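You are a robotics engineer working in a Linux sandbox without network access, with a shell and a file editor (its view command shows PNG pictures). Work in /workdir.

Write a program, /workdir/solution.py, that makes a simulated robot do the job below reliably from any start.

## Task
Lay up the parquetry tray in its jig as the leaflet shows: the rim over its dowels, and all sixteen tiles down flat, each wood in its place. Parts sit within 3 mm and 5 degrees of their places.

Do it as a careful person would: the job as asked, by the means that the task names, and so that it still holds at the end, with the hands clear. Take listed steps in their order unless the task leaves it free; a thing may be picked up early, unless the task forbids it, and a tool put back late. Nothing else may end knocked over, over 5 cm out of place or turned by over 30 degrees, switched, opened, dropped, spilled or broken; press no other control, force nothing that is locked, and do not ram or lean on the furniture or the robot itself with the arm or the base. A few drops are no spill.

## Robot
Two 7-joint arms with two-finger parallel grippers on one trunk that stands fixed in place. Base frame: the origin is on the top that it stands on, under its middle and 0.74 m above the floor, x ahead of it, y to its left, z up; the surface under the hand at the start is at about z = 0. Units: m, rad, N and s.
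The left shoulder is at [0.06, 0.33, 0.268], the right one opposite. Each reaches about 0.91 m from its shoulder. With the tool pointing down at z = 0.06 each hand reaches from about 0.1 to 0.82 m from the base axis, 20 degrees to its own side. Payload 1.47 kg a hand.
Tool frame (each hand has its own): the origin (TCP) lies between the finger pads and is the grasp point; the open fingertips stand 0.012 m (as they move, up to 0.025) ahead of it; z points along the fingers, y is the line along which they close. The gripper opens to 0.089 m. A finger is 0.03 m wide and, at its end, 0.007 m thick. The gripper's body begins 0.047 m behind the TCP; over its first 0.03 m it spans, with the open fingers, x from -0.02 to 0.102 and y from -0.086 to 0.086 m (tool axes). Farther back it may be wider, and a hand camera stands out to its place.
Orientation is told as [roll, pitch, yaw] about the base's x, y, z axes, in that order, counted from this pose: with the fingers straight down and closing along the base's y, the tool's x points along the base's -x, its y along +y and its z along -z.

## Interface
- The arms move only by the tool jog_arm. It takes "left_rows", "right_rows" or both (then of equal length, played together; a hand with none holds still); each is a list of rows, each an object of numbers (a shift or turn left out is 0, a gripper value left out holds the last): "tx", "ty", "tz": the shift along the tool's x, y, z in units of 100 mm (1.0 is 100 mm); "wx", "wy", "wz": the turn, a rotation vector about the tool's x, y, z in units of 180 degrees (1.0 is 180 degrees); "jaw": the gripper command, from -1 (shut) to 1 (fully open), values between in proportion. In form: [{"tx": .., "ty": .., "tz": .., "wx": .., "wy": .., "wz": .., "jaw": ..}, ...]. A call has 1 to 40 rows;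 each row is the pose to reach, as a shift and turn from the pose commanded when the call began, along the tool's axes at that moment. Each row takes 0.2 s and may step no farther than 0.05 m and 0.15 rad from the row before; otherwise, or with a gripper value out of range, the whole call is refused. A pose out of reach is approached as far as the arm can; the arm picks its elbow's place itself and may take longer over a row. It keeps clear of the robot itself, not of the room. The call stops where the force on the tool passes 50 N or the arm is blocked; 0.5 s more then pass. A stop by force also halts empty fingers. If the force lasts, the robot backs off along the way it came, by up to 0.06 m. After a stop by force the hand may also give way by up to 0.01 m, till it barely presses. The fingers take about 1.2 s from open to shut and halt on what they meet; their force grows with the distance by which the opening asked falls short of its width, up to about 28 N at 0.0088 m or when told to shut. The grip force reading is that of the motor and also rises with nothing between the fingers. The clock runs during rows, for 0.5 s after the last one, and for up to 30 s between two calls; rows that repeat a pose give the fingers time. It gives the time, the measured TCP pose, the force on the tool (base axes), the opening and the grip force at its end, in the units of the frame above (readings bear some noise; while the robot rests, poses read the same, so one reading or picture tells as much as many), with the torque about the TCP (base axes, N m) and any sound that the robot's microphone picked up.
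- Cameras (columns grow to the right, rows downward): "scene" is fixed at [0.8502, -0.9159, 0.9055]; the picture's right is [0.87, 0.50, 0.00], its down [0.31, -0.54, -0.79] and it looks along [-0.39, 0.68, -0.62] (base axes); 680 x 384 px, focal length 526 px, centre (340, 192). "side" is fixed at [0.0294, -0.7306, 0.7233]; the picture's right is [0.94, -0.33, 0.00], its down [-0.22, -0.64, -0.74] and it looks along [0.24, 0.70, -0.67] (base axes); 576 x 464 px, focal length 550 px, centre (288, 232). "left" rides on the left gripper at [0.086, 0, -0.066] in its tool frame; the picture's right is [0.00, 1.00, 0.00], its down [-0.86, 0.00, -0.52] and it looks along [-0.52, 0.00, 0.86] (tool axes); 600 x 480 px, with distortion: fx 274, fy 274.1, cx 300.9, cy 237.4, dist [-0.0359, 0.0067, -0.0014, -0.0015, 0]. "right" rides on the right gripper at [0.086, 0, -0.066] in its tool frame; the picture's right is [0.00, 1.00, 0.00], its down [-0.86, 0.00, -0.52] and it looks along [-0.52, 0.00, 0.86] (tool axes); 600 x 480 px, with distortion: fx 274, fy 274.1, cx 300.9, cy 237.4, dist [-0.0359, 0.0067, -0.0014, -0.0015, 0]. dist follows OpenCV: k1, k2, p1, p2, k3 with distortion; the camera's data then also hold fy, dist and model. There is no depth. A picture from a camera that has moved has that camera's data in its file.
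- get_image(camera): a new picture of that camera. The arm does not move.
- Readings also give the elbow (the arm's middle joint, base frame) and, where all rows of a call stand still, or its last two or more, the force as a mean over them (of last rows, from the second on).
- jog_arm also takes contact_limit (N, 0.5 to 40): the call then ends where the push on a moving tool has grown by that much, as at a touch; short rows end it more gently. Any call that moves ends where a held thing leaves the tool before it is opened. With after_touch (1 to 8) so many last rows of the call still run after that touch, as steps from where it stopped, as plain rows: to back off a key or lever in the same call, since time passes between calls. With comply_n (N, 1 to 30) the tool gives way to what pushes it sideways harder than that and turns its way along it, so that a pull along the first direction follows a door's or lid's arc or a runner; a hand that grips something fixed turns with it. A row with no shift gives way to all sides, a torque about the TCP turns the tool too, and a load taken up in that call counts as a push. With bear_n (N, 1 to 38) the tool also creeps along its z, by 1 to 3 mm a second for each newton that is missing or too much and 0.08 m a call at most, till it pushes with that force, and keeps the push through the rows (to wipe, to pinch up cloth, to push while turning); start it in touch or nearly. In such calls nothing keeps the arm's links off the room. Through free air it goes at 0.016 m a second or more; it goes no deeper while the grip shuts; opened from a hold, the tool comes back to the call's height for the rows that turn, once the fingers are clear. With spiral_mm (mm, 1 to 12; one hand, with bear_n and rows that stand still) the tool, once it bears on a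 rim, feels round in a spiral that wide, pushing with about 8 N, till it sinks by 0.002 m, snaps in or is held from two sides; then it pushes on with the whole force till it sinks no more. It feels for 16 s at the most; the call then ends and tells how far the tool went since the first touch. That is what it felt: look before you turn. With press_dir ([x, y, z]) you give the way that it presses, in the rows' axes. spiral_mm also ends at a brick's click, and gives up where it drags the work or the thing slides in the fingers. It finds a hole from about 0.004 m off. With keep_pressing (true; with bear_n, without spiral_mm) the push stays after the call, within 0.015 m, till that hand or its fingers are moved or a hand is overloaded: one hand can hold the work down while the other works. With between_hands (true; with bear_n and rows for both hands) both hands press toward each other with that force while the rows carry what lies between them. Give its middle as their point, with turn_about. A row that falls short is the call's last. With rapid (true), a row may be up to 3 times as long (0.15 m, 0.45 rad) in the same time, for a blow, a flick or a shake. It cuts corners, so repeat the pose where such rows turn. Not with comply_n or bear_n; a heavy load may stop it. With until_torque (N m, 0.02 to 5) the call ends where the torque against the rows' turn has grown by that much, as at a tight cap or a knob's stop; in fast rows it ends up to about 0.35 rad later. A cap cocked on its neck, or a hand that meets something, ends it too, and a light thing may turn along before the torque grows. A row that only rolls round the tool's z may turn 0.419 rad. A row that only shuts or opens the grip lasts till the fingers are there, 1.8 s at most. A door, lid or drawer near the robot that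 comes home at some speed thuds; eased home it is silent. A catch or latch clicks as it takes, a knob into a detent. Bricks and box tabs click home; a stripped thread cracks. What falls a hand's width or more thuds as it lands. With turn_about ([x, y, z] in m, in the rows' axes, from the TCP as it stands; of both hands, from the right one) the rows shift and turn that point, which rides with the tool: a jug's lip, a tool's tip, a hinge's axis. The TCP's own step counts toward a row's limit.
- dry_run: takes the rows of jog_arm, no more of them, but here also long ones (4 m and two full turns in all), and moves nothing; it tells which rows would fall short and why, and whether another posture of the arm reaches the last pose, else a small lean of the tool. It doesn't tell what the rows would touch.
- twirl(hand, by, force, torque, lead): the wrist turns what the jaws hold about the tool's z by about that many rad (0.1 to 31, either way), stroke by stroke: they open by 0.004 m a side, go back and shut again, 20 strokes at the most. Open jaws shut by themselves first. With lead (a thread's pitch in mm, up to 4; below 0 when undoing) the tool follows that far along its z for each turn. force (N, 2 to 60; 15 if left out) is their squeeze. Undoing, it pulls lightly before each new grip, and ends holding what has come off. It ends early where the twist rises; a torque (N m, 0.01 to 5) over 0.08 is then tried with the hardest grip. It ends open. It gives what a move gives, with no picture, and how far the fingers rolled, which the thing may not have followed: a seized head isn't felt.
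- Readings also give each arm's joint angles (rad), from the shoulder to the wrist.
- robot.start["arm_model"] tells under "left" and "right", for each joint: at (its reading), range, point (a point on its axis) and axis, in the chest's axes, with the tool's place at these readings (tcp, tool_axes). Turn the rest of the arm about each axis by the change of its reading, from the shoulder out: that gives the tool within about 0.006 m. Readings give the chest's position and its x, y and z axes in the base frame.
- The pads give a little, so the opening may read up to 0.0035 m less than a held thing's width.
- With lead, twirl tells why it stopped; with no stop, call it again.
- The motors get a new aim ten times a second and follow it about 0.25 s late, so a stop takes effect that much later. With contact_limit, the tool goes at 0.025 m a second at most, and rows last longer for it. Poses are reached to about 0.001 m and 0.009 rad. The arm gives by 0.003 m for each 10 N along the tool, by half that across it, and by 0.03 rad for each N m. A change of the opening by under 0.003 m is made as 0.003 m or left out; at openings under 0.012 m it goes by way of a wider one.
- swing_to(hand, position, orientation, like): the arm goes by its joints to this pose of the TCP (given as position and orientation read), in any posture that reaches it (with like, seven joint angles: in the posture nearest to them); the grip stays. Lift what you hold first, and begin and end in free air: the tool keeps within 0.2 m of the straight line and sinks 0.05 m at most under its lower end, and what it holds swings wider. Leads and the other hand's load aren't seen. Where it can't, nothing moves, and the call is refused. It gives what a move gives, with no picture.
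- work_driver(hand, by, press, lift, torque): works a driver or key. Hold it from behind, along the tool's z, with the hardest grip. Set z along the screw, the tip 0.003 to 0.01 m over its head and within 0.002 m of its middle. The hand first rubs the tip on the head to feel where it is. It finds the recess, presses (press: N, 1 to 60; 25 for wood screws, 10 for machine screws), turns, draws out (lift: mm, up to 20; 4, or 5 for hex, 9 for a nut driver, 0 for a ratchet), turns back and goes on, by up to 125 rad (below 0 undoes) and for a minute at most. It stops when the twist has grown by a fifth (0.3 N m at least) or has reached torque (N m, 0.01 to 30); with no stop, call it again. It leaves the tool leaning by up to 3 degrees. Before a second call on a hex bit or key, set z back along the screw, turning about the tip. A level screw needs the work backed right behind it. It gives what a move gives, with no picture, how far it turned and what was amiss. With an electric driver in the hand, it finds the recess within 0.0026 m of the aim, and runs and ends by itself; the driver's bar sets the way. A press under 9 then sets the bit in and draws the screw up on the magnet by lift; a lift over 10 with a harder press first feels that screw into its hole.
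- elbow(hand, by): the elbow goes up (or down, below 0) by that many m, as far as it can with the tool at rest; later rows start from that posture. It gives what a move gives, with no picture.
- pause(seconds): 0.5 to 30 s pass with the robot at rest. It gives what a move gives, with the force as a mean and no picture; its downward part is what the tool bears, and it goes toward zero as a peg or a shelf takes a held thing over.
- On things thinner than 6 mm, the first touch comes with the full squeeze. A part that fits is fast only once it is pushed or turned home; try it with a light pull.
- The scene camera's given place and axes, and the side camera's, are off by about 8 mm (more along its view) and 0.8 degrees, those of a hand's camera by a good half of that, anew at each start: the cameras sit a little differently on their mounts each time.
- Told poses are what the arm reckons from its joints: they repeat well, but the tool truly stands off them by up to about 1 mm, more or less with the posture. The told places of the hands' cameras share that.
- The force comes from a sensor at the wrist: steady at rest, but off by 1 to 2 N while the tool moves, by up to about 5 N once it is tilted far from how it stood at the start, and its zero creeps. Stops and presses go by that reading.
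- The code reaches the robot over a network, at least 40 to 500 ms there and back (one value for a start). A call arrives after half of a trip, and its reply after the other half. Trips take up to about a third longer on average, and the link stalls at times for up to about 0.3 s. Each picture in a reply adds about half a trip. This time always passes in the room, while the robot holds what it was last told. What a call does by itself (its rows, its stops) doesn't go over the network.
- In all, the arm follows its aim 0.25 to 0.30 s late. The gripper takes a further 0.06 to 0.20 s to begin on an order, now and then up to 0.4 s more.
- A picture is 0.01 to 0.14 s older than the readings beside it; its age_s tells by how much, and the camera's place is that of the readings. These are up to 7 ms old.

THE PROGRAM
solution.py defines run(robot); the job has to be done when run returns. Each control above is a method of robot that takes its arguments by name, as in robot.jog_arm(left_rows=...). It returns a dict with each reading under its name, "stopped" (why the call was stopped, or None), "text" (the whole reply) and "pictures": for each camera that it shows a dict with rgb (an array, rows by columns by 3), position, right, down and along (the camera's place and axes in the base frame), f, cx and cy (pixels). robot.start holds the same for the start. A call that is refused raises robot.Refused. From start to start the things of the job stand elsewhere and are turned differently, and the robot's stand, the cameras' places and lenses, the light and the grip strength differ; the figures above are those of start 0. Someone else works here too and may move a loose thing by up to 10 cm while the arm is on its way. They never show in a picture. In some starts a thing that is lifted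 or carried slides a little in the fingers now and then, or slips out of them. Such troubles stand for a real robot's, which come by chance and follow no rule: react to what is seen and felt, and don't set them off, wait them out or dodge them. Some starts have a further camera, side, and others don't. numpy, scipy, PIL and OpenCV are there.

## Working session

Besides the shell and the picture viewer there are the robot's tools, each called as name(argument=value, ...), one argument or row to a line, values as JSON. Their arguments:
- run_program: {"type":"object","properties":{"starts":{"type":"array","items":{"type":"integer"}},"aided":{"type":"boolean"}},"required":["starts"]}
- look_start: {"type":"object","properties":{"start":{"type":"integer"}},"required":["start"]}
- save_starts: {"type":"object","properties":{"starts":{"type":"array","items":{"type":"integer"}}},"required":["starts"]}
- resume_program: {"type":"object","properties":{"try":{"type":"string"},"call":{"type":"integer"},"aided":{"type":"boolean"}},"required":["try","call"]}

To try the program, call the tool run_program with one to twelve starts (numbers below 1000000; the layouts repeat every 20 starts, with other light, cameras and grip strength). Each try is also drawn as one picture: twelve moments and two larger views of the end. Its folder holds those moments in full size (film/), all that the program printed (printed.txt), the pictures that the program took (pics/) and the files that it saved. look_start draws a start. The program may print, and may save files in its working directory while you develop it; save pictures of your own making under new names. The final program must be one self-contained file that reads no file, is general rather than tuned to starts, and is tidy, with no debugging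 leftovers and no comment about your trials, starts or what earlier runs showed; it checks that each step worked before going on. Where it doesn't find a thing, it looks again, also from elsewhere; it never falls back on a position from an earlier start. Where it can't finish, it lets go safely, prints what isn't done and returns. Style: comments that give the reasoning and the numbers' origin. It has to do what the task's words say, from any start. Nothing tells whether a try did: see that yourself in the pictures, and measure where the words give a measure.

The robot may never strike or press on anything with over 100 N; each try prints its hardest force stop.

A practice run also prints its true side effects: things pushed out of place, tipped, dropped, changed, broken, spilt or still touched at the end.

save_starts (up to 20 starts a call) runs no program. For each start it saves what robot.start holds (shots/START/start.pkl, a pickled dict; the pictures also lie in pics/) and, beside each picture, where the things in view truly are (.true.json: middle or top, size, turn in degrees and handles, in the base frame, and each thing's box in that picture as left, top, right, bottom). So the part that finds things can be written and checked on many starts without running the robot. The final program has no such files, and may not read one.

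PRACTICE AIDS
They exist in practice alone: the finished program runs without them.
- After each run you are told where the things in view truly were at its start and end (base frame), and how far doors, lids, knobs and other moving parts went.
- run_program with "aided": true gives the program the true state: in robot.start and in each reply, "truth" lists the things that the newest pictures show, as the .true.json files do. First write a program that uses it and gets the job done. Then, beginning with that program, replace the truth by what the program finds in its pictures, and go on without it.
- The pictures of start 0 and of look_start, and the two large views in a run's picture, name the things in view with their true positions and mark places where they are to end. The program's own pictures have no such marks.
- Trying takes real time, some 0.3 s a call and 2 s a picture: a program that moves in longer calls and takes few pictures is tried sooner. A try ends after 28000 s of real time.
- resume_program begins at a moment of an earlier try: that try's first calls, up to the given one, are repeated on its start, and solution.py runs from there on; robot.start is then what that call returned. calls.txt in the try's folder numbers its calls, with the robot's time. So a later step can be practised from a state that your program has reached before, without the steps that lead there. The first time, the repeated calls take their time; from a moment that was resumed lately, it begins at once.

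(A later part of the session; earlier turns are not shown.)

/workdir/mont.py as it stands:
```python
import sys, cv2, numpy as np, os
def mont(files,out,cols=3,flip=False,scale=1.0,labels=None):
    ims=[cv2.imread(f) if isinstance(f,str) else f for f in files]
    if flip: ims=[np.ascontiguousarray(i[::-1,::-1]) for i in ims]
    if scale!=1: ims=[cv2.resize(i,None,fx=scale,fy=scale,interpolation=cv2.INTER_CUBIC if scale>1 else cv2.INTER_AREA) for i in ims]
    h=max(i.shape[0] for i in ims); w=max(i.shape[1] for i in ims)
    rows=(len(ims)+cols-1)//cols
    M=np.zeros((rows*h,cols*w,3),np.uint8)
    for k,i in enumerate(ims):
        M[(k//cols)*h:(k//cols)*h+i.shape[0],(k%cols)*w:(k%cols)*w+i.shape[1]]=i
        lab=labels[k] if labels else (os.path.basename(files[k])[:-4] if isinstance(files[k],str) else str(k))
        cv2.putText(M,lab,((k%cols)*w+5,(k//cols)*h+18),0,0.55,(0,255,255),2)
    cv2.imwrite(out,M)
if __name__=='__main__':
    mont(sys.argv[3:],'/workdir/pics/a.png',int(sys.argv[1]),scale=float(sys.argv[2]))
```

View /workdir/runs/025_start400/film.png

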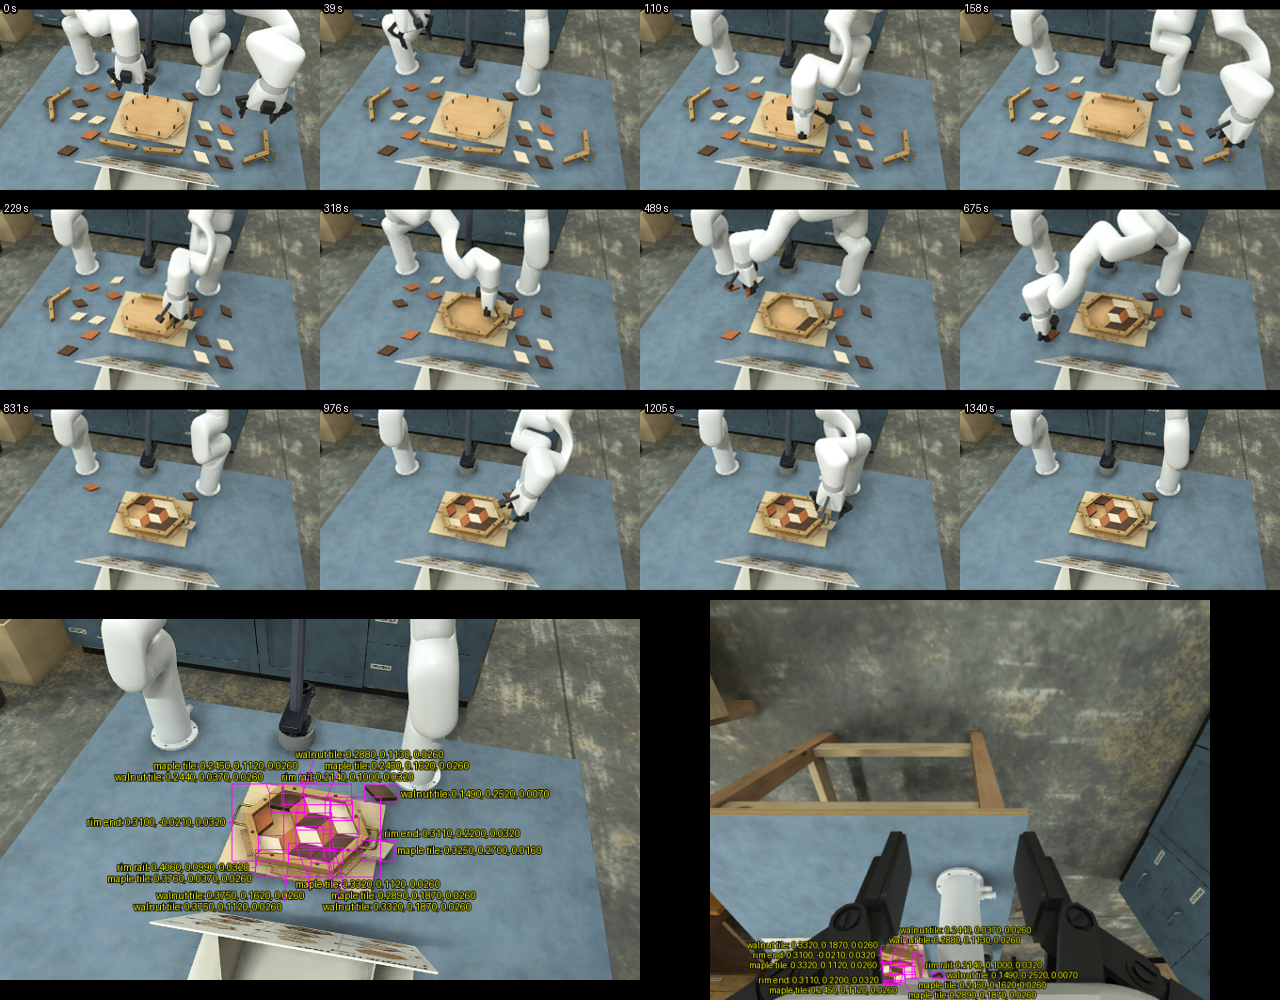

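```bash
cd /workdir; wc -l src/*.py; cat src/f_job.py
```

```text
   241 src/a_geom.py
   142 src/b_kit.py
   465 src/c_vision.py
   276 src/d_arm.py
   374 src/e_scene.py
   542 src/f_job.py
    36 src/x_drag.py
    21 src/x_drop.py
    38 src/x_exp.py
    20 src/x_prof.py
    13 src/x_rim.py
    14 src/x_state.py
    60 src/z_dev.py
  2242 total
# ------------------------------------------------------------------------------- the job

ATTEMPTS = 10   # for each place
VIEW_Z = {'tile': TRAVEL_Z, 'rail': 0.17, 'end': 0.17}      # from where a whole part is in view
# The camera stands out beside the hand and looks back under it, so twisting the hand takes it
# round a spot: (twist in degrees, step outward, step aside, share of the height).
VIEWS_ROUND = (-100, 0, 0.04, 1), (0, 0.03, 0, 0.72), (100, 0, -0.04, 1)


class Job:
    def __init__(self, robot):
        self.arms = [Arm(robot, 'left'), Arm(robot, 'right')]
        self.scene = Scene()
        self.plan = Planner(self.scene, self.arms)
        self.jig_for = {}       # arm: the jig's pose by that arm's own reckoning
        self.handled = None     # the part to look for if something goes wrong
        self.surveys = 0

    # ---- moving about

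    def travel(self, arm, pose, gap=None):
        """Rise, and go over to a raised pose, clear of the parts and of the leaflet."""
        points = arm.extent()

        def lifted(pose):
            return shifted(pose, z=max(CLEAR_Z - apply(pose, points)[:, 2].min(), 0))
        start = lifted(hover(arm.aim))
        for radius in (None, 0.42, 0.3):
            way = [lifted(step) for step in arm.arc(start, pose, radius)]
            if all(self.scene.clear_of_leaflet(apply(step, points)) for step in way):
                break
        else:
            arm.give_up_at(pose, 'the leaflet is in the way')
        rise = arm.rise(start[2, 3])
        if gap is not None:
            arm.follow(rise)
            rise = []
        arm.follow(rise + way, gap)
        arm.raise_elbow()

    def park(self, arm):
        if not arm.parked:
            self.travel(arm, arm.home())
            if abs(arm.joints[2]) > 0.25:
                arm.swing_home()
            arm.parked = True

    def go(self, arm, pose, gap=None):
        """Travel, once the other arm is out of the way."""
        for other in self.arms:
            if other is not arm:
                self.park(other)
        if arm in self.jig_for:
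            self.scene.jig.pose = self.jig_for[arm]
        self.travel(arm, pose, gap)

    # ---- looking

    def look_round(self, arm, centre, height):
        """Pictures of a spot from its two sides and from beyond it, as reach allows."""
        bearing, radius = arm.polar(frame(centre[:3, 3], DOWN))[:2]
        views = []
        for twist, out, aside, share in VIEWS_ROUND:
            options = []
            for farther, beside in itertools.product(np.arange(-8, 9) * 0.03,
                                                     np.arange(-3, 4) * 0.04):
                reach = max(radius + out + farther, 0.15)
                pose = arm.at(bearing + (aside + beside) / reach, reach, height * share,
                              twist=twist * DEG)
                if self.scene.clear_of_leaflet(apply(shifted(pose, z=-0.02), arm.extent())):
                    options.append((np.hypot(farther, beside) / 0.025 + arm.effort(pose), pose))
            for _, pose in filter(None, [cheapest(options)]):
                self.go(arm, pose, FULL_GAP)
                views.append(arm.look())
        if not views:
            raise Trouble('there is nowhere to look from')
        return views

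    def nearer_arm(self, pose):
        return min(self.arms, key=lambda arm: 0.05 * arm.parked
                   + abs(np.linalg.norm(pose[:2, 3] - arm.shoulder) - 0.35))

    def survey(self):
        """Find everything from three high viewpoints for each arm (other ones each time that
        this is tried), and calibrate the hand cameras on the jig."""
        scene, shift = self.scene, (0, 10, -10)[self.surveys % 3]
        self.surveys += 1
        for arm in self.arms:
            arm.follow(arm.rise(0.35))
        for arm in self.arms:
            arm.swing_home()
        views = {arm: [] for arm in self.arms}
        for arm in self.arms:
            for bearing in np.array([65, 10, -45]) + shift:
                self.go(arm, arm.at(arm.side * bearing * DEG, 0.3, 0.37, lean=-20 * DEG), FULL_GAP)
                views[arm].append(arm.look())
            arm.table = table_colour(views[arm])
        every = sum(views.values(), [])
        plan = merged_plan(every, BOARD_TOP)
        scene.find_jig(plan)
        scene.find_leaflet(plan, 12 * MM)
        for arm in self.arms[::-1]:
            near = self.look_round(arm, scene.jig.pose, 0.17)
            quality = calibrate(arm, scene.jig, near + views[arm])
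            log('calibrated', arm.name, quality, twist_of(inverse(MOUNT) @ arm.mount) / MM, scene.jig.pose[:2, 3] / MM, yaw_of(scene.jig.pose) / MM)
            if quality < 0.9 - 0.05 * self.surveys:
                raise Trouble(f'the {arm.name} camera could not be calibrated')
            self.jig_for[arm] = scene.jig.pose
        scene.find_leaflet(merged_plan(every, BOARD_TOP), 2 * MM)
        for view in every:
            scene.note(view)
        log('loose', ''.join(sorted((part.wood if part.kind == 'tile' else part.kind)[0] for part in scene.loose)), scene.leaflet and (scene.leaflet.pose[:2, 3], round(yaw_of(scene.leaflet.pose) / DEG)))

    def hunt(self, lost):
        """Look for a part round where it was last known to be, then all over the table."""
        scene = self.scene
        homes = [scene.jig.pose @ pose for place in PLACES[len(scene.laid):][:1]
                 for pose in (place.pose, place.entry)]
        scene.forget(lost)
        table = [scene.jig.pose @ flat(0, y) for y in (0, 0.28, -0.28, 0.52, -0.52)]
        for centre in [lost.pose] + table:
            views = self.look_round(self.nearer_arm(centre), centre, 0.22)
            scene.track(views, centre)
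            part = StraySearch(lost, views, scene.things()).find(centre, homes, scene.misses)
            log('hunt', lost.wood, lost.kind, centre[:2, 3] / MM, part and (part.pose[:3, 3] / MM, round(yaw_of(part.pose) / DEG), round(part.tilt / DEG)))
            if part:
                # With nothing to lean on it lies flat, though pictures may make it tilt a little.
                alone = clearance(apply(part.pose, part.skin), scene.things()) > 5 * MM
                if not part.astray or (alone and part.tilt < 15 * DEG and part.pose[2, 3] < 5 * MM):
                    part.pose = flat(*part.pose[:2, 3], yaw=yaw_of(part.pose))
                scene.loose.append(part)
            for view in views:
                scene.note(view)
            if part or not scene.short_of(lost):
                return

    def inspect(self, arm, pose):
        """A picture from over a tile, which then lies just ahead of the fingers."""
        options = []
        for turn, lean, height in itertools.product(np.arange(-180, 180, 30) * DEG, LEANS[1::3],
                                                    (TRAVEL_Z, TRAVEL_Z + 0.03)):
            spot = (flat(*pose[:3, 3], yaw_of(arm.aim) + turn) @ nudge([0, 0, 0, 0, lean, 0])
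                    @ frame((-0.045, 0, height - pose[2, 3]), DOWN))
            lowest = apply(spot, arm.extent())[:, 2].min()
            if lowest > CLEAR_Z and self.scene.clear_of_leaflet(apply(spot, arm.extent())):
                options.append((abs(turn) + 4 * abs(lean) + height / 0.03, spot))
        self.go(arm, (cheapest(options, arm.effort) or (0, hover(arm.aim)))[1])
        return arm.look()

    # ---- taking up and putting down

    def pick(self, arm, part, grip):
        """Look at the part from close by, and grip it if it lies where it was expected."""
        self.handled = self.plan.favourite = part
        expected, wood = part.pose @ grip, part.wood
        self.go(arm, hover(expected, VIEW_Z[part.kind] + part.pose[2, 3]),
                self.plan.opening(part, grip)[0])
        view = arm.look()
        if part.astray:
            seen = fit(part, [view], self.scene.things(), np.divide(FALLEN, 15), (3, 2, 2)) > 0.45
        else:
            part.range = np.inf
            self.scene.note(view)
            # A leaning hand's camera sees it too slantwise for the plan, but its edges show.
            seen = part.range < np.inf or (
                fit(part, [view], self.scene.things()) > 0.72
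                and (part.kind != 'tile' or wood in view.woods_of(part, self.scene.things())))
        target = part.pose @ grip
        log('hover', arm.name, part.wood if part.kind == 'tile' else part.kind, part.pose[:2, 3] / MM, seen, twist_of(inverse(expected) @ target) / MM, arm.gap / MM, np.arccos(-grip[2, 2]) / DEG)
        if not seen:
            self.scene.misses.append(part.pose)
            arm.give_up_at(expected, 'it no longer lies where it was seen')
        if (unlike(expected, target) > 6 * MM or part.wood != wood
                or self.plan.crowding(arm, part, grip) == np.inf):
            return False
        # The fingers come down along the faces that they are to hold, however those slant.
        back = unit(UP - target[2, 1] * target[:3, 1])
        above = shifted(target, *((HEIGHT[part.kind] + 4 * MM) / back[2] * back))
        arm.follow(arm.line(above))
        arm.reach_in(target)
        if not arm.take(part, grip, part.pose):
            self.scene.misses.append(part.pose)
            raise Trouble('the fingers did not close on it')
        self.scene.forget(part)
        arm.follow(arm.line(above) if part.astray else [])
        return True

    def carry(self, arm, goal):
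        """Bring the held part over its goal, and see there how it sits in the fingers.
        Returns the picture, and whether the part is to be made out in it."""
        part, grip = arm.held[:2]
        self.go(arm, hover(goal @ grip))
        view, gripped, windows = arm.look(), part.pose, (8, 6, 4, 3, 2, 2)

        def slid():
            return np.linalg.norm(apply(part.pose - gripped, part.corners), axis=1).max() > 2.3 * MM
        # Between the pads a part can only slide in their plane. From so near, light and shade
        # on its chamfers feign slides of up to 2 mm, so only larger ones are believed.
        quality = fit(part, [view], (), (2 * MM, 0.3 * MM, 1 * MM, 0.01, 0.05, 5e-3), windows,
                      arm.pose, 0.7 * part.prisms[0].rounding)
        log('in hand', quality, slid(), twist_of(inverse(arm.pose) @ part.pose @ grip)[[0, 2, 4]] / MM)
        if slid() or quality < 0.7:
            quality = fit(part, [view], (), (3 * MM, 0.3 * MM, 3 * MM, 0.01, 0.1, 5e-3),
                          (11,) + windows, arm.pose)
            log('SLID', quality, twist_of(inverse(arm.pose) @ part.pose @ grip)[[0, 2, 4]] / MM)
        # Walnut hardly shows against the fingers; less is asked to bear out that nothing moved.
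        made_out = quality > (0.6 if slid() else 0.45)
        if not (made_out and slid()):
            part.pose = gripped
            if part.kind != 'tile':     # it was seen from farther off before it was gripped
                fit(part, [view], (), (2 * MM, 0.3 * MM, 0.1 * MM, 1e-3, 1e-3, 5e-3), windows,
                    arm.pose)
        arm.held = arm.held._replace(grip=inverse(part.pose) @ arm.pose)
        return view, made_out

    def put_down(self, arm, spot):
        self.carry(arm, spot)
        part, grip, _, _, opening = arm.held
        arm.follow(arm.line(shifted(spot @ grip, z=RIM_HEIGHT + 4 * MM)))
        arm.feel(shifted(spot @ grip, z=-1.5 * MM))
        arm.let_go(opening)
        part.pose, part.range = spot, np.inf
        self.scene.loose.append(part)
        arm.follow(arm.rise())

    def hand_over(self, giver, meeting, grip, spots):
        """Pass a rail that lay on its side to the other hand, which stands it up on the table."""
        taker, rail = self.arms[giver is self.arms[0]], giver.held.part
        _, spot = self.plan.wayside_for(taker, rail, grip, spots)
        if not self.carry(giver, meeting)[1] or spot is None:
            raise Trouble('the rail cannot be passed on')
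        target, back = rail.pose @ grip, frame((0, 0, -0.05))
        self.travel(taker, target @ back @ back, RIM_WIDTH + 2 * APPROACH_ROOM)
        taker.follow(taker.line(target @ frame((0, 0, -0.03))))
        taker.reach_in(target)
        if not taker.take(rail, grip, spot):
            raise Trouble('the other hand did not get hold of it')
        giver.let_go(RIM_HEIGHT + 2 * APPROACH_ROOM)
        giver.follow(giver.line(giver.aim @ back @ back))
        self.put_down(taker, spot)

    def touch(self, part, way=np.zeros(3), limit=TOUCH):
        """Set the shut fingertips on a part; return the arm, and how high the part stood."""
        stroke = self.plan.touch(part, way)
        if stroke is None:
            raise Trouble('the fingers cannot get at it')
        _, arm, pose = stroke
        self.go(arm, hover(pose), 0)
        if arm.gap > 3 * MM:
            arm.set_gap(0)
        arm.follow(arm.line(shifted(pose, z=12 * MM)))
        if not arm.feel(shifted(pose, z=-8 * MM), limit, 4 * MM):
            self.scene.misses.append(part.pose)
            raise Trouble('there is nothing under the fingers')
        log('touch', (arm.pose - pose)[2, 3] / MM, arm.force)
        return arm, (arm.pose - pose)[2, 3]

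    def drag(self, parts):
        """Slide a part that no grip gets at, with the fingertips; they hold if they go slowly."""
        plan = self.plan.drag(parts)
        if plan is None:
            raise Trouble('no part for it can be reached')
        _, part, way = plan
        self.handled = part
        self.plan.dragged_from.append(part.pose)
        log('drag', part.pose[:3, 3] / MM, way / MM)
        arm, _ = self.touch(part, way)
        arm.jog([arm.aim] * 3 + arm.line(shifted(arm.aim, *way), 1.5 * MM), bear_n=5)
        self.hunt(part)
        if any(apart(other.pose, part.pose) < 10 * MM for other in self.scene.like(part)):
            self.handled = None
            raise Trouble('it does not slide')

    def bring_within_reach(self, parts, entries):
        """Move one of the parts to where it lies flat and free, and can be laid from."""
        spots, fallen = self.plan.waysides(parts[0], entries), parts[0].on_its_side
        plan = spots and (self.plan.handover(parts[0]) if fallen
                          else self.plan.detour(parts, spots))
        if not plan:
            return self.drag(parts)
        _, arm, part, grip, goal = plan[:5]
        log('detour', goal[:3, 3] / MM, np.arccos(-grip[2, 2]) / DEG)
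        if self.pick(arm, part, grip):
            if fallen:
                self.hand_over(arm, goal, plan[5], spots)
            else:
                self.put_down(arm, goal)

    def fetch(self, place, entries):
        """Take up a part for the place; return the arm and the part's goal. A part that has
        fallen is dealt with first, as it may be in the way. If it slides home, return None."""
        for _ in range(8):
            parts = self.scene.like(place)
            strays = [part for part in parts if part.astray]
            if not parts:
                self.handled = Part(place.kind, self.scene.jig.pose, place.wood)
                raise Trouble('no part for it is to be seen')
            plan = None if strays else self.plan.direct(parts, entries)
            if plan is None:
                self.bring_within_reach(strays[:1] or parts, entries)
                if self.fallen_home(place):
                    return None
            elif self.pick(*plan[1:4]):
                return plan[1], plan[4]
        raise Trouble('no part for it could be taken up')

    # ---- laying

    def lower(self, arm, target, slack, beyond=0.0):
        """Lower what is held to within `slack` of the target. Where it lands on an edge
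        instead, feel round for the way in."""
        arm.feel(shifted(target, z=-beyond), 6)
        log('down', arm.touched, (arm.pose[:3, 3] - target[:3, 3]) / MM, arm.force)
        before = np.inf
        while (height := arm.pose[2, 3] - target[2, 3]) > slack:
            if height > before - 1 * MM:
                raise Trouble('it does not go down')
            arm.jog([arm.aim] * 3, bear_n=6, spiral_mm=3)
            log('spiral', (arm.pose[:3, 3] - target[:3, 3]) / MM, arm.force)
            before = height

    def seat_rim(self, arm, place, view):
        """Lower a rail or an end over its dowels. A fresh fit of the jig takes the error of the
        arm's posture out; an end meets the rails' mitres first, so it keeps a little outside."""
        part, grip = arm.held[:2]
        jig = Part('jig', self.scene.jig.pose)
        fit(jig, [view], self.scene.tray() + [part], (1 * MM, 1 * MM, FIXED, FIXED, FIXED, 3e-3),
            (4, 3, 2, 2))
        seated = jig.pose @ place.pose @ flat(0.3 * MM * (place.kind == 'end')) @ grip
        arm.follow(arm.line(shifted(seated, z=RIM_HEIGHT + 4 * MM)))
        self.lower(arm, seated, 2.5 * MM, 2 * MM)
        arm.let_go(RIM_WIDTH + APPROACH_ROOM)
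        arm.follow(arm.rise(0.12))
        part.pose = self.scene.jig.pose @ place.pose
        quality = fit(part, [arm.look()], self.scene.tray(), windows=(3, 2, 2))
        log('rim seen', quality, twist_of(inverse(self.scene.jig.pose @ place.pose) @ part.pose)[[0, 1, 5]] / MM)
        if quality < 0.5 or unlike(part.pose, self.scene.jig.pose @ place.pose) > 4 * MM:
            raise Trouble('it does not sit over its dowels')

    def close_gap(self, arm, gap, way):
        """Move the held tile up to a wall. The play of the rim and of the tiles laid so far
        adds up to 2 mm, and the arm gives by 1 mm before it feels the wall."""
        way = self.scene.jig.pose[:3, :3] @ way
        log(start=arm.pose)
        arm.feel(shifted(arm.aim, *((gap + 3.5 * MM) * way)), 3, 2 * MM)
        log('close', arm.touched, gap / MM, (arm.pose - log.start)[:3, 3] @ way / (way @ way) / MM, arm.force)
        if not arm.touched:
            arm.follow([shifted(arm.aim, *(-1 * MM * way))])
        return way

    def insert(self, arm, place, goal):
        """Sink the held tile between its neighbours, close the gaps and let it go."""
        entry = self.scene.jig.pose @ shifted(place.entry, z=RELEASE_HEIGHT)
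        entry = frame(entry[:3, 3], goal[:3, :3]) @ arm.held.grip
        arm.follow(arm.line(shifted(entry, z=RIM_HEIGHT - RELEASE_HEIGHT + 4 * MM)))
        for how, gap, way in place.gaps:
            if how == 'guide':
                arm.reach_in(shifted(entry, z=TILE_HEIGHT - RELEASE_HEIGHT + 4 * MM))
                way = self.close_gap(arm, gap, way)
                arm.follow([shifted(arm.aim, *(-0.7 * MM * way))])
                entry = shifted(arm.aim, z=entry[2, 3] - arm.aim[2, 3])
        self.lower(arm, entry, 2.5 * MM)
        if arm.pose[2, 3] < entry[2, 3] - 1.5 * MM:
            arm.follow([shifted(arm.aim, z=1.5 * MM)])
        for how, gap, way in place.gaps:
            if how in ('open', 'slot'):
                self.close_gap(arm, gap, way)
        for how, gap, way in place.gaps:
            if how == 'guide' and place.release is place.pose:
                self.close_gap(arm, 0, way)
        arm.let_go(TILE_WIDTH + RELEASE_ROOM)

    def push(self, arm, start, way):
        """Push a part along the floor with the outside of the shut fingers, till it stops."""
        above = shifted(start, z=22 * MM)
        if apart(arm.aim, above) < 0.05 and unlike(frame(axes=arm.aim[:3, :3]),
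                                                   frame(axes=above[:3, :3])) < 4 * MM:
            arm.follow(arm.rise(above[2, 3]))
            arm.follow(arm.line(above), 0)
        else:
            self.go(arm, hover(above), 0)
        if arm.gap > 3 * MM:
            arm.set_gap(0)
        arm.follow(arm.line(shifted(start, z=9 * MM)))
        arm.reach_in(start)
        arm.feel(shifted(start, *(way + 9 * MM * unit(way))), TOUCH, 3 * MM)
        log('pushed', arm.touched, ((arm.pose - start)[:3, 3] - way) @ unit(way) / MM - 3, arm.force)
        arm.follow([shifted(arm.aim, *(-3 * MM * unit(way)))])

    def settle(self, arm, place, pose):
        """Push a tile home from that pose in the jig's frame, and make sure that it lies there."""
        scene, tile = self.scene, self.handled
        for look in range(4):
            tile.pose = scene.jig.pose @ pose
            way = scene.jig.pose[:3, :3] @ place.way_home(pose)
            stroke = way.any() and self.plan.push(tile, way)
            if stroke:
                arm = stroke[1]
                self.push(arm, stroke[2], way)
            elif look:
                break
            view = self.inspect(arm, scene.jig.pose @ place.pose)
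            tile.pose = scene.jig.pose @ place.pose
            # The last tile has no room to lie beside its place, and its dark edges hardly show.
            quality = fit_in_tray(tile, [view], scene.tray(), 3) if place.gaps else 1
            pose = inverse(scene.jig.pose) @ tile.pose
            log('tile seen', quality, (pose - place.pose)[:2, 3] / MM, wrap(yaw_of(pose) - yaw_of(place.pose)) / DEG, *view.woods_of(tile, scene.tray()))
            if quality < 0.5 or place.wood not in view.woods_of(tile, scene.tray()):
                raise Trouble('the tile is not to be seen in its place')
        shift, turn = place.misfit(pose)
        if shift > 4.5 * MM or turn > 4.5 * DEG:
            raise Trouble('the tile does not go home')

    def fallen_home(self, place):
        """A tile that has fallen into the tray, no farther off than on its way in.
        Among other tiles, pictures tell its height and tilt only roughly."""
        for tile in self.scene.like(place) if place.kind == 'tile' else ():
            pose = inverse(self.scene.jig.pose) @ tile.pose
            shift, turn = place.misfit(pose)
            if (abs(pose[2, 3] - FLOOR) < 8 * MM and tile.tilt < 10 * DEG and turn < 15 * DEG
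                    and shift < apart(place.entry, place.pose) + 8 * MM):
                return tile
        return None

    def lay(self, place, attempt):
        log('==', place)
        way, entries = self.plan.way_in(place)
        if way is not place: log('afar', way.gaps[0][1] / MM)
        # A tile that has fallen home is finished off there; if that fails, it is taken out again.
        fetched = None if attempt % 2 and self.fallen_home(way) else self.fetch(way, entries)
        if not fetched:
            self.handled = self.fallen_home(way)
            self.scene.forget(self.handled)
            arm = self.nearer_arm(self.handled.pose)
            pose = inverse(self.scene.jig.pose) @ self.handled.pose
            pose = flat(*pose[:2, 3], FLOOR, yaw_of(pose))
        else:
            arm, goal = fetched
            view, well_held = self.carry(arm, goal)
            if not well_held:
                raise Trouble('it does not sit in the fingers as it should')
            if place.kind == 'tile':
                self.insert(arm, way, goal)
            else:
                self.seat_rim(arm, place, view)
            pose = way.release
        if place.kind == 'tile':
            self.settle(arm, way, pose)
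            # A tile that has others all round may stick on its way down; it is pressed and felt.
            if (place.enclosed or not fetched) and self.touch(self.handled, limit=10)[1] > 1.5 * MM:
                raise Trouble('the tile does not lie flat')
        self.scene.laid.append(place)
        self.handled = None

    def snug_rim(self):
        """Pressing the tiles home has spread the rim by the play on its dowels, and tiles in
        sharp corners lie up to 3 mm off. Easing each side in again closes the joints."""
        for part in self.scene.tray()[:len(RIM_PLACES)]:
            for prism in part.prisms:
                stroke, way = self.plan.snug(part, prism)
                if stroke:
                    self.push(*stroke[1:], way)

    def review(self):
        """Look at the finished tray from three sides; return the places that are amiss."""
        scene, amiss = self.scene, []
        views = self.look_round(self.nearer_arm(scene.jig.pose), scene.jig.pose, 0.17)
        tray = scene.tray()
        for place, part in zip(scene.laid, tray):
            # The last tile lies where the others leave it room, so only its wood is checked.
            quality = 1 if place is PLACES[-1] else fit_in_tray(part, views, tray)
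            shift, turn = place.misfit(inverse(scene.jig.pose) @ part.pose)
            woods = [wood for view in views for wood in view.woods_of(part, tray)]
            log('review', PLACES.index(place), quality, (inverse(scene.jig.pose) @ part.pose - place.pose)[:2, 3] / MM, shift / MM, turn / DEG, woods if part.kind == 'tile' else '')
            if (quality < 0.4 or shift > 3 * MM or turn > 5 * DEG
                    or (part.kind == 'tile' and part.wood not in woods)):
                amiss.append(place)
        return amiss

    # ---- carrying on after trouble

    def withdraw(self):
        """Put back whatever is held, and take both arms home."""
        for arm in self.arms:
            if arm.held and any(other.held for other in self.arms if other is not arm):
                arm.let_go(FULL_GAP / 2)
        for arm in sorted(self.arms, key=lambda arm: bool(arm.held)):
            if arm.held:
                self.put_down(arm, arm.held.spot)
            try:
                self.park(arm)
            except Trouble:
                # Above the leaflet's ridge, the arm may find its own way by its joints.
                arm.jog(arm.rise(0.35) or [arm.aim])
                arm.swing_home()

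    def persist(self, step):
        """Try a step, given the attempt's number, till it works."""
        for attempt in range(ATTEMPTS):
            try:
                if attempt:
                    self.withdraw()
                    if self.handled:
                        self.hunt(self.handled)
                        self.handled = None
                return step(attempt)
            except Trouble as trouble:
                log('TROUBLE', trouble)
                if attempt == ATTEMPTS - 1:
                    raise

    def let_go_safely(self):
        """Withdraw; if a part cannot be put back, set it down on whatever is below."""
        try:
            self.withdraw()
        except Trouble:
            for arm in self.arms:
                if arm.held:
                    arm.feel(shifted(arm.aim, z=-arm.held.part.pose[2, 3]))
                    arm.let_go(arm.held.opening)
                    arm.follow(arm.rise())


def run(robot):
    job, amiss = Job(robot), []
    try:
        job.persist(lambda attempt: job.survey())
        for place in PLACES[len(job.scene.laid):]:
            job.persist(functools.partial(job.lay, place))
        job.persist(lambda attempt: job.snug_rim())
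        amiss = job.persist(lambda attempt: job.review())
    except Trouble as trouble:
        print('Stopped:', trouble)
    try:
        job.let_go_safely()
    except Trouble as trouble:
        print('The hands could not be cleared:', trouble)
    for place in PLACES:
        if place not in job.scene.laid:
            print('Not laid:', place)
    for place in amiss:
        print('Laid, but not seen within 3 mm and 5 degrees of its place:', place)
```

```bash
cd /workdir; ls runs/025_start400/film; ls runs/025_start400/pics | head -100 | tr '\n' ' '; cat sp.py; sed -n 1,140p runs/025_start400/calls.txt | awk '{printf "%s:%s:%s ", $1,$2,$4}'
```

```text
00_0s.png
01_39s.png
02_110s.png
03_158s.png
04_229s.png
05_318s.png
06_489s.png
07_675s.png
08_831s.png
09_976s.png
10_1205s.png
11_1340s.png
000_left.json 000_left.png 000_right.json 000_right.png 000_scene.json 000_scene.png 000_side.json 000_side.png 008_left.json 008_left.png 010_left.json 010_left.png 014_left.json 014_left.png 021_right.json 021_right.png 023_right.json 023_right.png 028_right.json 028_right.png 032_right.json 032_right.png 036_right.json 036_right.png 040_right.json 040_right.png 049_left.json 049_left.png 053_left.json 053_left.png 057_left.json 057_left.png 060_left.json 060_left.png 069_left.json 069_left.png 075_left.json 075_left.png 078_left.json 078_left.png 085_left.json 085_left.png 091_left.json 091_left.png 097_left.json 097_left.png 103_left.json 103_left.png 107_left.json 107_left.png 117_left.json 117_left.png 120_left.json 120_left.png 122_left.json 122_left.png 126_left.json 126_left.png 133_left.json 133_left.png 138_left.json 138_left.png 144_right.json 144_right.png 151_right.json 151_right.png 156_right.json 156_right.png 159_right.json 159_right.png 166_right.json 166_right.png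 179_right.json 179_right.png 182_right.json 182_right.png 187_right.json 187_right.png 196_right.json 196_right.png 198_right.json 198_right.png 204_right.json 204_right.png 211_right.json 211_right.png 213_right.json 213_right.png 220_right.json 220_right.png 235_right.json 235_right.png 245_left.json 245_left.png 252_left.json 252_left.png 260_left.json 260_left.png 262_left.json 262_left.png # sp.py run start cols scale pic numbers...  (program pictures by order, 1-based)
import sys,glob,cv2
from mont import mont
r,s,c,sc=sys.argv[1:5]; F=sorted((f for f in glob.glob(f'/workdir/runs/{r}_start{s}/pics/*.png') if '/000_' not in f),key=lambda f:int(f.split('/')[-1].split('_')[0]))
N=[int(x) for x in sys.argv[5:]]
mont([cv2.imread(F[n-1 if n>0 else n])[:420] for n in N],'/workdir/pics/a.png',int(c),scale=float(sc),labels=[str(n) for n in N])
1:2.1:jog_arm 2:3.7:jog_arm 3:8.4:swing_to 4:12.4:swing_to 5:14.2:jog_arm 6:14.5:get_image 7:17.2:jog_arm 8:17.5:get_image 9:20.3:jog_arm 10:22.2:elbow 11:22.5:get_image 12:28.1:jog_arm 13:29.6:elbow 14:31.4:swing_to 15:33.4:jog_arm 16:33.7:get_image 17:36.4:jog_arm 18:36.7:get_image 19:39.4:jog_arm 20:41.3:elbow 21:42.3:jog_arm 22:42.6:get_image 23:48.6:jog_arm 24:49.8:elbow 25:50.0:get_image 26:53.6:jog_arm 27:54.8:elbow 28:55.2:get_image 29:58.8:jog_arm 30:60.1:elbow 31:60.4:get_image 32:67.6:jog_arm 33:70.5:jog_arm 34:72.1:swing_to 35:77.3:jog_arm 36:79.8:jog_arm 37:81.3:elbow 38:81.7:get_image 39:85.2:jog_arm 40:86.3:elbow 41:86.6:get_image 42:90.3:jog_arm 43:91.7:elbow 44:92.0:get_image 45:110.3:jog_arm 46:110.7:get_image 47:113.8:jog_arm 48:115.8:jog_arm 49:117.4:jog_arm 50:123.2:jog_arm 51:124.6:jog_arm 52:125.8:elbow 53:126.1:get_image 54:127.3:jog_arm 55:129.7:jog_arm 56:131.1:jog_arm 57:132.5:jog_arm 58:132.8:get_image 59:134.6:jog_arm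 60:135.7:elbow 61:136.0:get_image 62:138.2:jog_arm 63:140.2:jog_arm 64:141.8:jog_arm 65:144.8:jog_arm 66:146.3:elbow 67:146.6:get_image 68:147.9:jog_arm 69:150.2:jog_arm 70:151.7:jog_arm 71:153.1:jog_arm 72:153.3:get_image 73:158.1:jog_arm 74:159.3:elbow 75:161.0:jog_arm 76:162.2:elbow 77:162.4:get_image 78:164.5:jog_arm 79:166.5:jog_arm 80:168.1:jog_arm 81:171.5:jog_arm 82:171.9:get_image 83:175.1:jog_arm 84:176.2:elbow 85:176.5:get_image 86:177.8:jog_arm 87:179.2:jog_arm 88:180.7:jog_arm 89:181.9:jog_arm 90:186.7:jog_arm 91:188.0:elbow 92:190.1:swing_to 93:194.7:jog_arm 94:195.0:get_image 95:198.5:jog_arm 96:198.8:get_image 97:202.4:jog_arm 98:202.7:get_image 99:216.9:jog_arm 100:218.5:jog_arm 101:218.8:get_image 102:220.9:jog_arm 103:222.9:jog_arm 104:224.5:jog_arm 105:228.0:jog_arm 106:229.3:elbow 107:229.5:get_image 108:230.8:jog_arm 109:233.2:jog_arm 110:234.7:jog_arm 111:236.1:jog_arm 112:236.4:get_image 113:241.2:jog_arm 114:242.8:swing_to 115:246.8:jog_arm 116:248.0:elbow 117:248.3:get_image 118:250.5:jog_arm 119:252.5:jog_arm 120:254.1:jog_arm 121:257.5:jog_arm 122:258.6:elbow 123:259.1:get_image 124:260.6:jog_arm 125:263.0:jog_arm 126:264.4:jog_arm 127:265.8:jog_arm 128:266.1:get_image 129:268.9:jog_arm 130:269.9:elbow 131:270.2:get_image 132:271.8:jog_arm 133:273.4:jog_arm 134:274.9:jog_arm 135:278.2:jog_arm 136:279.8:elbow 137:280.1:get_image 138:281.2:jog_arm 139:283.0:jog_arm 140:284.9:jog_arm 
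```

```bash
cd /workdir; cat src/e_scene.py
```

```text
# ------------------------------------------------------------------------- what is where

class Scene:
    def __init__(self):
        self.jig = self.leaflet = None
        self.loose = []     # the parts that lie about, as last seen
        self.laid = []      # the places that are filled
        self.misses = []    # the poses at which a hand did not find the part that it came for
        self.bare = np.zeros(GRID.shape[:2], bool)      # where the table was last seen free

    def tray(self):
        """The parts laid so far, in the base frame."""
        return [Part(place.kind, self.jig.pose @ place.pose, place.wood) for place in self.laid]

    def things(self, but=None):
        parts = [self.jig, self.leaflet] + self.tray() + self.loose
        return [part for part in parts if part is not None and part is not but]

    def like(self, model):
        """The loose parts of the same kind and wood as a part or a place."""
        return [part for part in self.loose if (part.kind, part.wood) == (model.kind, model.wood)]

    def short_of(self, model):
        return len(self.like(model)) < sum((place.kind, place.wood) == (model.kind, model.wood)
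                                           for place in PLACES if place not in self.laid)

    def forget(self, part):
        self.loose = [other for other in self.loose if other is not part]

    def find_jig(self, plan):
        found = search(plan, SHAPES['jig'][0].outline[None], np.arange(-90, 90, 2) * DEG, 0.55)
        if not found:
            raise Trouble('the jig is not to be seen')
        self.jig = Part('jig', found[0][1])

    def find_leaflet(self, plan, margin):
        """The leaflet stands behind the jig; it is taken as nearer than seen, by the margin."""
        yaws = yaw_of(self.jig.pose) + np.arange(-40, 41) * DEG
        behind = box(0.025, 0.05, -0.3, 0.3)
        found = [pose for _, pose in search(plan, [LEAFLET_STRIP], yaws, 0.55, [behind])
                 if 0.17 < apply(inverse(self.jig.pose), pose[:3, 3])[0] < 0.45]
        if found:
            self.leaflet = Part('leaflet', found[0] @ flat(-margin) @ ON_ITS_SIDE)

    def clear_of_leaflet(self, points):
        return self.leaflet is None or self.leaflet.distance(points) > 0

    def spot_parts(self, view, plans):
        """The parts that a picture shows lying flat on the table."""
        matches = []
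        for kind, yaws, ignored in (('end', np.arange(0, 360, 4), [HANDLE]),
                                    ('rail', np.arange(0, 180, 3), []),
                                    ('tile', np.arange(0, 180, 6), [])):
            if any(place.kind == kind and place not in self.laid for place in PLACES):
                outlines = [prism.outline for prism in SHAPES[kind]]
                matches += [(score, Part(kind, pose, 'oak')) for score, pose in
                            search(plans[HEIGHT[kind]], outlines, yaws * DEG, 0.62, ignored)]
        strays, parts = [part for part in self.loose if part.astray], []
        for score, part in sorted(matches, key=lambda match: -match[0]):
            part.score = score
            if not any(overlap(part, other) for other in strays + parts):
                parts.append(part)
        others, seen = [self.jig] + self.tray() + strays + parts, []
        for part in parts:
            # The outline hardly tells which way a rail's mitres face, nor just where it ends
            # if another lies in line with it; its edges do.
            starts = [flat(along * MM, yaw=turn) for along in (0, 8, -8, 16, -16)
                      for turn in (0, np.pi)] if part.kind == 'rail' else [flat()]
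            quality = best_fit(part, starts, [view], others)
            part.range = np.linalg.norm(view.camera[:3, 3] - part.pose[:3, 3])
            if part.kind == 'tile':
                woods = view.woods_of(part, others)
                part.wood = next((wood for wood in woods if wood in GRAIN), None)
            log("  look", part.wood, part.kind, part.pose[:2, 3] / MM, yaw_of(part.pose) / DEG, part.score, quality)
            if quality > 0.72 and part.wood:
                seen.append(part)
        return seen

    def note(self, view):
        """Bring the list of parts that lie flat on the table up to date with a picture."""
        jig = paint(self.jig.outlines[:1], self.jig.pose, 3 * MM)
        plans = {height: footprints(view, height) * ~jig for height in set(HEIGHT.values())}
        known = abs(plans[TILE_HEIGHT]) > 0.5
        self.bare[known] = plans[TILE_HEIGHT][known] < 0
        seen = self.spot_parts(view, plans)
        for old in [part for part in self.loose if not part.astray]:
            twin = next((part for part in seen if part.kind == old.kind and overlap(part, old)),
                        None)
            if twin:
                seen.remove(twin)
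                if twin.range < old.range or apart(twin.pose, old.pose) > 8 * MM:
                    vars(old).update(vars(twin))
            elif np.mean(plans[HEIGHT[old.kind]][paint(old.outlines, old.pose)] < -0.5) > 0.35:
                self.forget(old)
        for part in seen:
            rivals = [old for old in self.loose if overlap(part, old)]
            if all(part.score > old.score for old in rivals):
                self.loose = [old for old in self.loose if old not in rivals] + [part]

    def track(self, views, centre):
        """Follow the parts near a spot, which a falling one may have knocked a little aside."""
        for part in self.loose:
            before = part.pose
            if (not part.astray and apart(before, centre) < 0.2
                    and fit(part, views, self.things(), windows=(11, 9, 7, 5, 4, 3, 2, 2)) < 0.8):
                part.pose = before

    def free_spots(self, part):
        """Poses on the bare table that leave the fingers 22 mm of room round the part."""
        bare = self.bare.copy()
        for other in self.loose:
            bare &= ~paint(other.outlines, other.pose)
        room = cv2.distanceTransform(bare.astype(np.uint8), cv2.DIST_L2, 3) * CELL
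        points = np.vstack([part.corners, part.body((0, 0.3, 0.7))])
        spots = []
        for x, y, _ in GRID[::16, ::16][room[::16, ::16] > 0.04]:
            for yaw in np.arange(0, 360, 45) * DEG if 0.15 < x < 0.6 else ():
                pose = flat(x, y, 0, yaw)
                if on_plan(room, apply(pose, points)).min() > 0.022:
                    spots.append(pose)
        return spots


# ------------------------------------------------------------------------------ planning

APPROACH_ROOM = 14 * MM     # how much wider than a part the fingers open to go round it,
TIGHT_ROOM = 6 * MM         # at the least, where other things stand near,
RELEASE_ROOM = 4 * MM       # and to let a tile go in the tray
FINGER = 7 * MM             # a fingertip's thickness
# How high over a part's lower face the fingertips hold it. A tile is held by its upper 6 mm, so
# that it can sink between its neighbours till the fingertips are 2.5 mm over them.
TIPS, DEEP_TIPS = 8 * MM, 2.5 * MM
RELEASE_HEIGHT = TILE_HEIGHT + 2.5 * MM - TIPS
LEANS = np.arange(-35, 36, 5) * DEG
# Two hands hold a rail this far to each side of its middle, so that their bodies pass.
HANDOVER_ALONG = 55 * MM


def grips_of(kind, leans=(0,), tips=TIPS):
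    """(cost, tool pose on the part) for each way to hold it across two parallel faces."""
    if kind == 'tile':
        spots = [(abs(along) / 0.01, along * np.cos(side), along * np.sin(side), side)
                 for side in (30 * DEG, -30 * DEG) for along in MM * np.array([0, 11, -11])]
    elif kind == 'rail':
        spots = [(abs(along) / 0.02, along, 0, 0) for along in MM * np.array([0, 25, -25, 55, -55])]
    else:
        spots = [(0, *leg_point(side, 62 * MM, RIM_WIDTH / 2), side * 120 * DEG)
                 for side in (1, -1)]
    return [(cost + 3 * abs(lean), tool_over((x, y, tips), heading + flip, lean, WIDTH[kind]))
            for (cost, x, y, heading), flip, lean in itertools.product(spots, (0, np.pi), leans)]


def moving_grips(part):
    """The grips on a part that is only to be moved. The hand may lean for that, and hold it low
    down, which takes it nearer to the arm's own base, or high up, to clear the jig's board."""
    if part.on_its_side:
        side = np.sign(part.pose[2, 1])
        lying = nudge([0, -side * RIM_WIDTH / 2, RIM_HEIGHT / 2, -side * np.pi / 2, 0, 0])
        return [(6 * abs(lean), lying @ tool_over((along, 0, DEEP_TIPS), flip, lean, RIM_HEIGHT))
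                for along, flip, lean in itertools.product((HANDOVER_ALONG, -HANDOVER_ALONG),
                                                           (0, np.pi), LEANS[3:-3:2])]
    ways = [(LEANS, DEEP_TIPS), (LEANS[4:-4], TIPS)]
    if part.kind != 'tile':
        ways.append(((0,), BOARD_TOP + 3.5 * MM))
    return [(cost + rank, grip) for rank, way in enumerate(ways)
            for cost, grip in grips_of(part.kind, *way)]


def pushers(spot, normal):
    """(cost, tool pose) for each way to set the outside of the shut fingers against a face,
    given a spot on its upper edge. Their tips reach 5.5 mm down; higher up they are thicker."""
    along = np.cross(UP, normal)
    spot, heading = spot + FINGER * normal - 5.5 * MM * UP, np.arctan2(along[1], along[0])
    return [(abs(aside) / 0.006 + 8 * abs(lean),
             tool_over(spot + aside * along, heading + flip, lean, 0))
            for aside, flip, lean in itertools.product(MM * np.array([0, 6, -6, 12, -12]),
                                                       (0, np.pi), LEANS[1::3])]


class Planner:
    """Chooses arms, grips and poses. A plan is (cost, arm, part, grip, the part's goal).
    Costs only rank the choices: 1 is a slight drawback, 6 a pose at which the arm has failed."""

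    def __init__(self, scene, arms):
        self.scene, self.arms = scene, arms
        self.favourite = None   # the part last looked at closely, which is not lightly given up
        self.dragged_from = []  # the poses to which a part is not to be slid back

    def entries(self, place, leans):
        """(cost, grip, the part's pose) for each way to lower a part into its place."""
        height, turns = (RELEASE_HEIGHT, (0, np.pi)) if place.kind == 'tile' else (0, (0,))
        walls = [part for part in self.scene.things()
                 if part.kind != 'tile' and part not in self.scene.loose]
        hand, found = hand_points(WIDTH[place.kind] + RELEASE_ROOM), []
        for (cost, grip), turn in itertools.product(grips_of(place.kind, leans), turns):
            poses = [self.scene.jig.pose @ shifted(pose, z=height) @ flat(yaw=turn)
                     for pose in (place.entry, place.release)]
            if all(clearance(apply(pose @ grip, hand), walls) > 1 * MM for pose in poses):
                found.append((cost, grip, poses[0]))
        return found

    def way_in(self, place):
        """(place, entries) for the way in that suits the arms best. For a place near an arm's
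        base, a tile is let go farther out, where the floor is free; else the hand has to lean."""
        ways, options = [(0, place)], []
        for extra in (12 * MM, 24 * MM, 36 * MM) if place.gaps else ():
            way = place.from_afar(extra)
            tile = Part('tile', self.scene.jig.pose @ shifted(way.entry, z=2 * MM))
            if clearance(apply(tile.pose, tile.skin), self.scene.tray()) > 2 * MM:
                ways.append((0.5 + extra / 0.03, way))
        for (penalty, leans), (longer, way) in itertools.product(
                ((0, (0,)), (2, LEANS[abs(LEANS) < 32 * DEG])), ways):
            entries = self.entries(way, leans)
            effort = min((cost + arm.effort(goal @ grip) for cost, grip, goal in entries
                          for arm in self.arms), default=np.inf)
            options.append((effort + penalty + longer, way, entries))
            if options[0][0] < 2.5:
                break
        if not cheapest(options):
            raise Trouble('its place is out of reach')
        return cheapest(options)[1:]

    def opening(self, part, grip):
        """The fingers' opening to go round a part with, and the room then left outside them.
        Near other things, the room is shared between their inner and outer faces."""
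        others, extra = self.scene.things(but=part), APPROACH_ROOM
        for _ in range(2):
            gap = round(width_across(part, grip) + extra, 4)
            fingers = apply(part.pose @ grip, hand_points(gap))
            room = clearance(fingers, others) if fingers[:, 2].min() > 1.5 * MM else 0
            if room > extra / 2:
                break
            extra = max(room + extra / 2, TIGHT_ROOM)
        return gap, room

    def reaching(self, arm, part, grip, limit=6):
        """How awkward it is for an arm to get to a part and hold it that way. The limit rules
        out the poses at which an arm has failed, and those at the very edge of its reach."""
        effort = arm.effort(part.pose @ grip, width_across(part, grip) + APPROACH_ROOM)
        if effort >= limit:
            return np.inf
        return effort + 0.5 * arm.parked + (part is not self.favourite)

    def crowding(self, arm, part, grip, goal=None):
        """How cramped the hand is there; infinite where it has no room."""
        room = self.opening(part, grip)[1]
        return max(6 * MM - room, 0) / (2 * MM) if room > 1 * MM else np.inf

    def direct(self, parts, entries):
        """A plan to lay one of the parts with a single grip. An end is best taken from its own
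        side, which spares it a half turn over the rails."""
        ends = [(cost + arm.effort(goal @ grip), arm, grip, goal)
                for arm in self.arms for cost, grip, goal in entries]
        return cheapest([(cost + self.reaching(arm, part, grip, 3)
                          + 10 * apart(part.pose, goal) * (part.kind == 'end'),
                          arm, part, grip, goal)
                         for cost, arm, grip, goal in ends if cost < np.inf for part in parts],
                        self.crowding)

    def waysides(self, part, entries):
        """(cost, pose) for free spots from which the part could be laid, the best 300."""
        ends = sorted(((cost + arm.effort(goal @ grip), arm, grip)
                       for arm in self.arms for cost, grip, goal in entries),
                      key=lambda end: end[0])[:4]
        spots = [(min(cost + arm.effort(spot @ grip) for cost, arm, grip in ends)
                  + 3 * apart(spot, part.pose), spot) for spot in self.scene.free_spots(part)]
        return sorted(spots, key=lambda spot: spot[0])[:300]

    def wayside_for(self, arm, part, grip, spots):
        """The best of those spots for this grip, as (cost, pose)."""
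        hand, others = hand_points(WIDTH[part.kind] + APPROACH_ROOM), self.scene.things(but=part)

        def effort(spot):
            effort = arm.effort(spot @ grip)
            room = clearance(apply(spot @ grip, hand), others) if effort < np.inf else 0
            return effort if room > 4 * MM else np.inf
        return cheapest(spots, effort) or (np.inf, None)

    def pickups(self, parts):
        """(cost, arm, part, grip) for each way to take up one of the parts and move it."""
        grips = moving_grips(parts[0])
        return [(cost + self.reaching(arm, part, grip), arm, part, grip)
                for arm in self.arms for part in parts for cost, grip in grips]

    def detour(self, parts, spots):
        """A plan to move one of the parts to a free spot."""
        def onward(arm, part, grip):
            crowding = self.crowding(arm, part, grip)
            if crowding == np.inf:
                return crowding
            return crowding + self.wayside_for(arm, part, grip, spots)[0] - spots[0][0]
        plan = cheapest(self.pickups(parts), onward)
        return plan and (*plan, self.wayside_for(*plan[1:], spots)[1])

    def handover(self, rail):
        """A plan to hold a rail that lies on its side up to the other hand, and that hand's grip.
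        The rail is rolled by 45 degrees, so that each hand comes from its own side."""
        rolled, options = nudge([0, 0, 0, np.sign(rail.pose[2, 1]) * np.pi / 4, 0, 0]), []
        for (cost, giver, _, give), flip, heading in itertools.product(
                self.pickups([rail]), (0, np.pi), np.arange(0, 360, 20) * DEG):
            taker, meeting = self.arms[giver is self.arms[0]], flat(0.32, 0, 0.14, heading) @ rolled
            take = tool_over((-np.sign(give[0, 3]) * HANDOVER_ALONG, 0, TIPS), flip, 0, RIM_WIDTH)
            outward = -giver.side * (meeting @ give)[1, 2]
            if outward > 0.4:
                effort = giver.effort(meeting @ give) + taker.effort(meeting @ take)
                options.append((cost + effort - 5 * outward, giver, rail, give, meeting, take))
        return cheapest(options, lambda giver, rail, give, *_: self.crowding(giver, rail, give))

    def stroke(self, part, poses, way):
        """(cost, arm, pose): the best of the (cost, pose) from which the shut fingers can go
        that way, meeting nothing but the part."""
        others = self.scene.things(but=part)

        def hindrance(arm, pose):
            points = np.vstack([apply(shifted(pose, *(share * way)), hand_points(0))
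                                for share in (0, 0.5, 1)])
            return 0 if clearance(points, others) > 1 * MM else np.inf
        return cheapest([(cost + max(arm.effort(pose, 0), arm.effort(shifted(pose, *way), 0))
                          + 2 * arm.parked + abs(wrap(yaw_of(pose) - yaw_of(arm.aim))) / 2,
                          arm, pose) for cost, pose in poses for arm in self.arms], hindrance)

    def push(self, tile, way):
        """A stroke that moves a tile that way, starting 3 mm behind it."""
        poses = []
        for normal in tile.prisms[0].normals[:4] @ tile.pose[:3, :3].T:
            facing = -normal @ unit(way)
            if facing > 0.45:
                # Pushed on the line through its middle, the tile doesn't turn.
                spot = tile.pose[:3, 3] - unit(way) * (TILE_WIDTH / 2 + 3 * MM) / facing
                poses += [(cost + 3 * (1 - facing), pose)
                          for cost, pose in pushers(spot + TILE_HEIGHT * UP, normal)]
        return self.stroke(tile, poses, way + 3 * MM * unit(way))

    def snug(self, part, prism):
        """A stroke against the middle of one of the rim's outer faces, and its way."""
        normal = part.pose[:3, :3] @ prism.normals[0]
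        spot = apply(part.pose, np.r_[prism.outline[:2].mean(0), prism.top]) + 4 * MM * normal
        return self.stroke(part, pushers(spot, normal), -2 * MM * normal), -2 * MM * normal

    def touch(self, part, way=np.zeros(3)):
        """A stroke with the shut fingertips on top of a part."""
        prism, middle = part.prisms[0], part.body((0,))[0]
        rises = np.maximum(prism.normals @ part.pose[2, :3], 1e-6)
        spot = apply(part.pose, middle) + UP * min((prism.offsets - prism.normals @ middle) / rises)
        return self.stroke(part, [
            (3 * lean + out / 0.01,
             tool_over(apply(flat(*spot, heading), (out, 0, 0)), heading, lean, 0))
            for heading, lean, out in itertools.product(np.arange(0, 360, 15) * DEG,
                                                        LEANS[LEANS >= 0], (0, 8 * MM))], way)

    def drag(self, parts):
        """(cost, part, way): where to slide a part that no grip gets at, by 50 mm: to where one
        does, or else away from the arms' bases and from other things, and toward the jig."""
        options = []
        for part, (x, y) in itertools.product(parts, circle((0, 0), 0.05)):
            way, others = np.array([x, y, 0]), self.scene.things(but=part)
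            low = apply(part.pose, np.vstack([part.skin, part.body((0.5, 0.9))])) + 3 * MM * UP
            high = np.c_[low[:, :2], np.full(len(low), low[:, 2].max() - 5 * MM)]
            cramped = sum(max(8 * MM - clearance(high + share * way, others), 0) / (6 * MM)
                          + (clearance(low + share * way, others) < -2 * MM)
                          for share in (0.3, 0.6, 1))
            end = shifted(part.pose, *way)
            base = min(np.linalg.norm(end[:2, 3] - arm.shoulder) for arm in self.arms)
            returns = sum(apart(end, before) < 0.02 for before in self.dragged_from)
            options.append((cramped + max(0.2 - base, 0) / 0.01 + 4 * returns
                            + 10 * apart(end, self.scene.jig.pose), part, way))

        def prospect(part, way):
            stroke, start = self.touch(part, way), part.pose
            part.pose = shifted(start, *way)
            pickup = stroke and cheapest(self.pickups([part]), self.crowding)
            part.pose = start
            return stroke[0] + (min(pickup[0] / 2, 4) if pickup else 6) if stroke else np.inf
        return cheapest(options, prospect)
```

```bash
cd /workdir; python3 sp.py 025 400 4 0.55 19 20 21 22 23 24 25 26 27 28 29 30
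```

```text
(no output)
```

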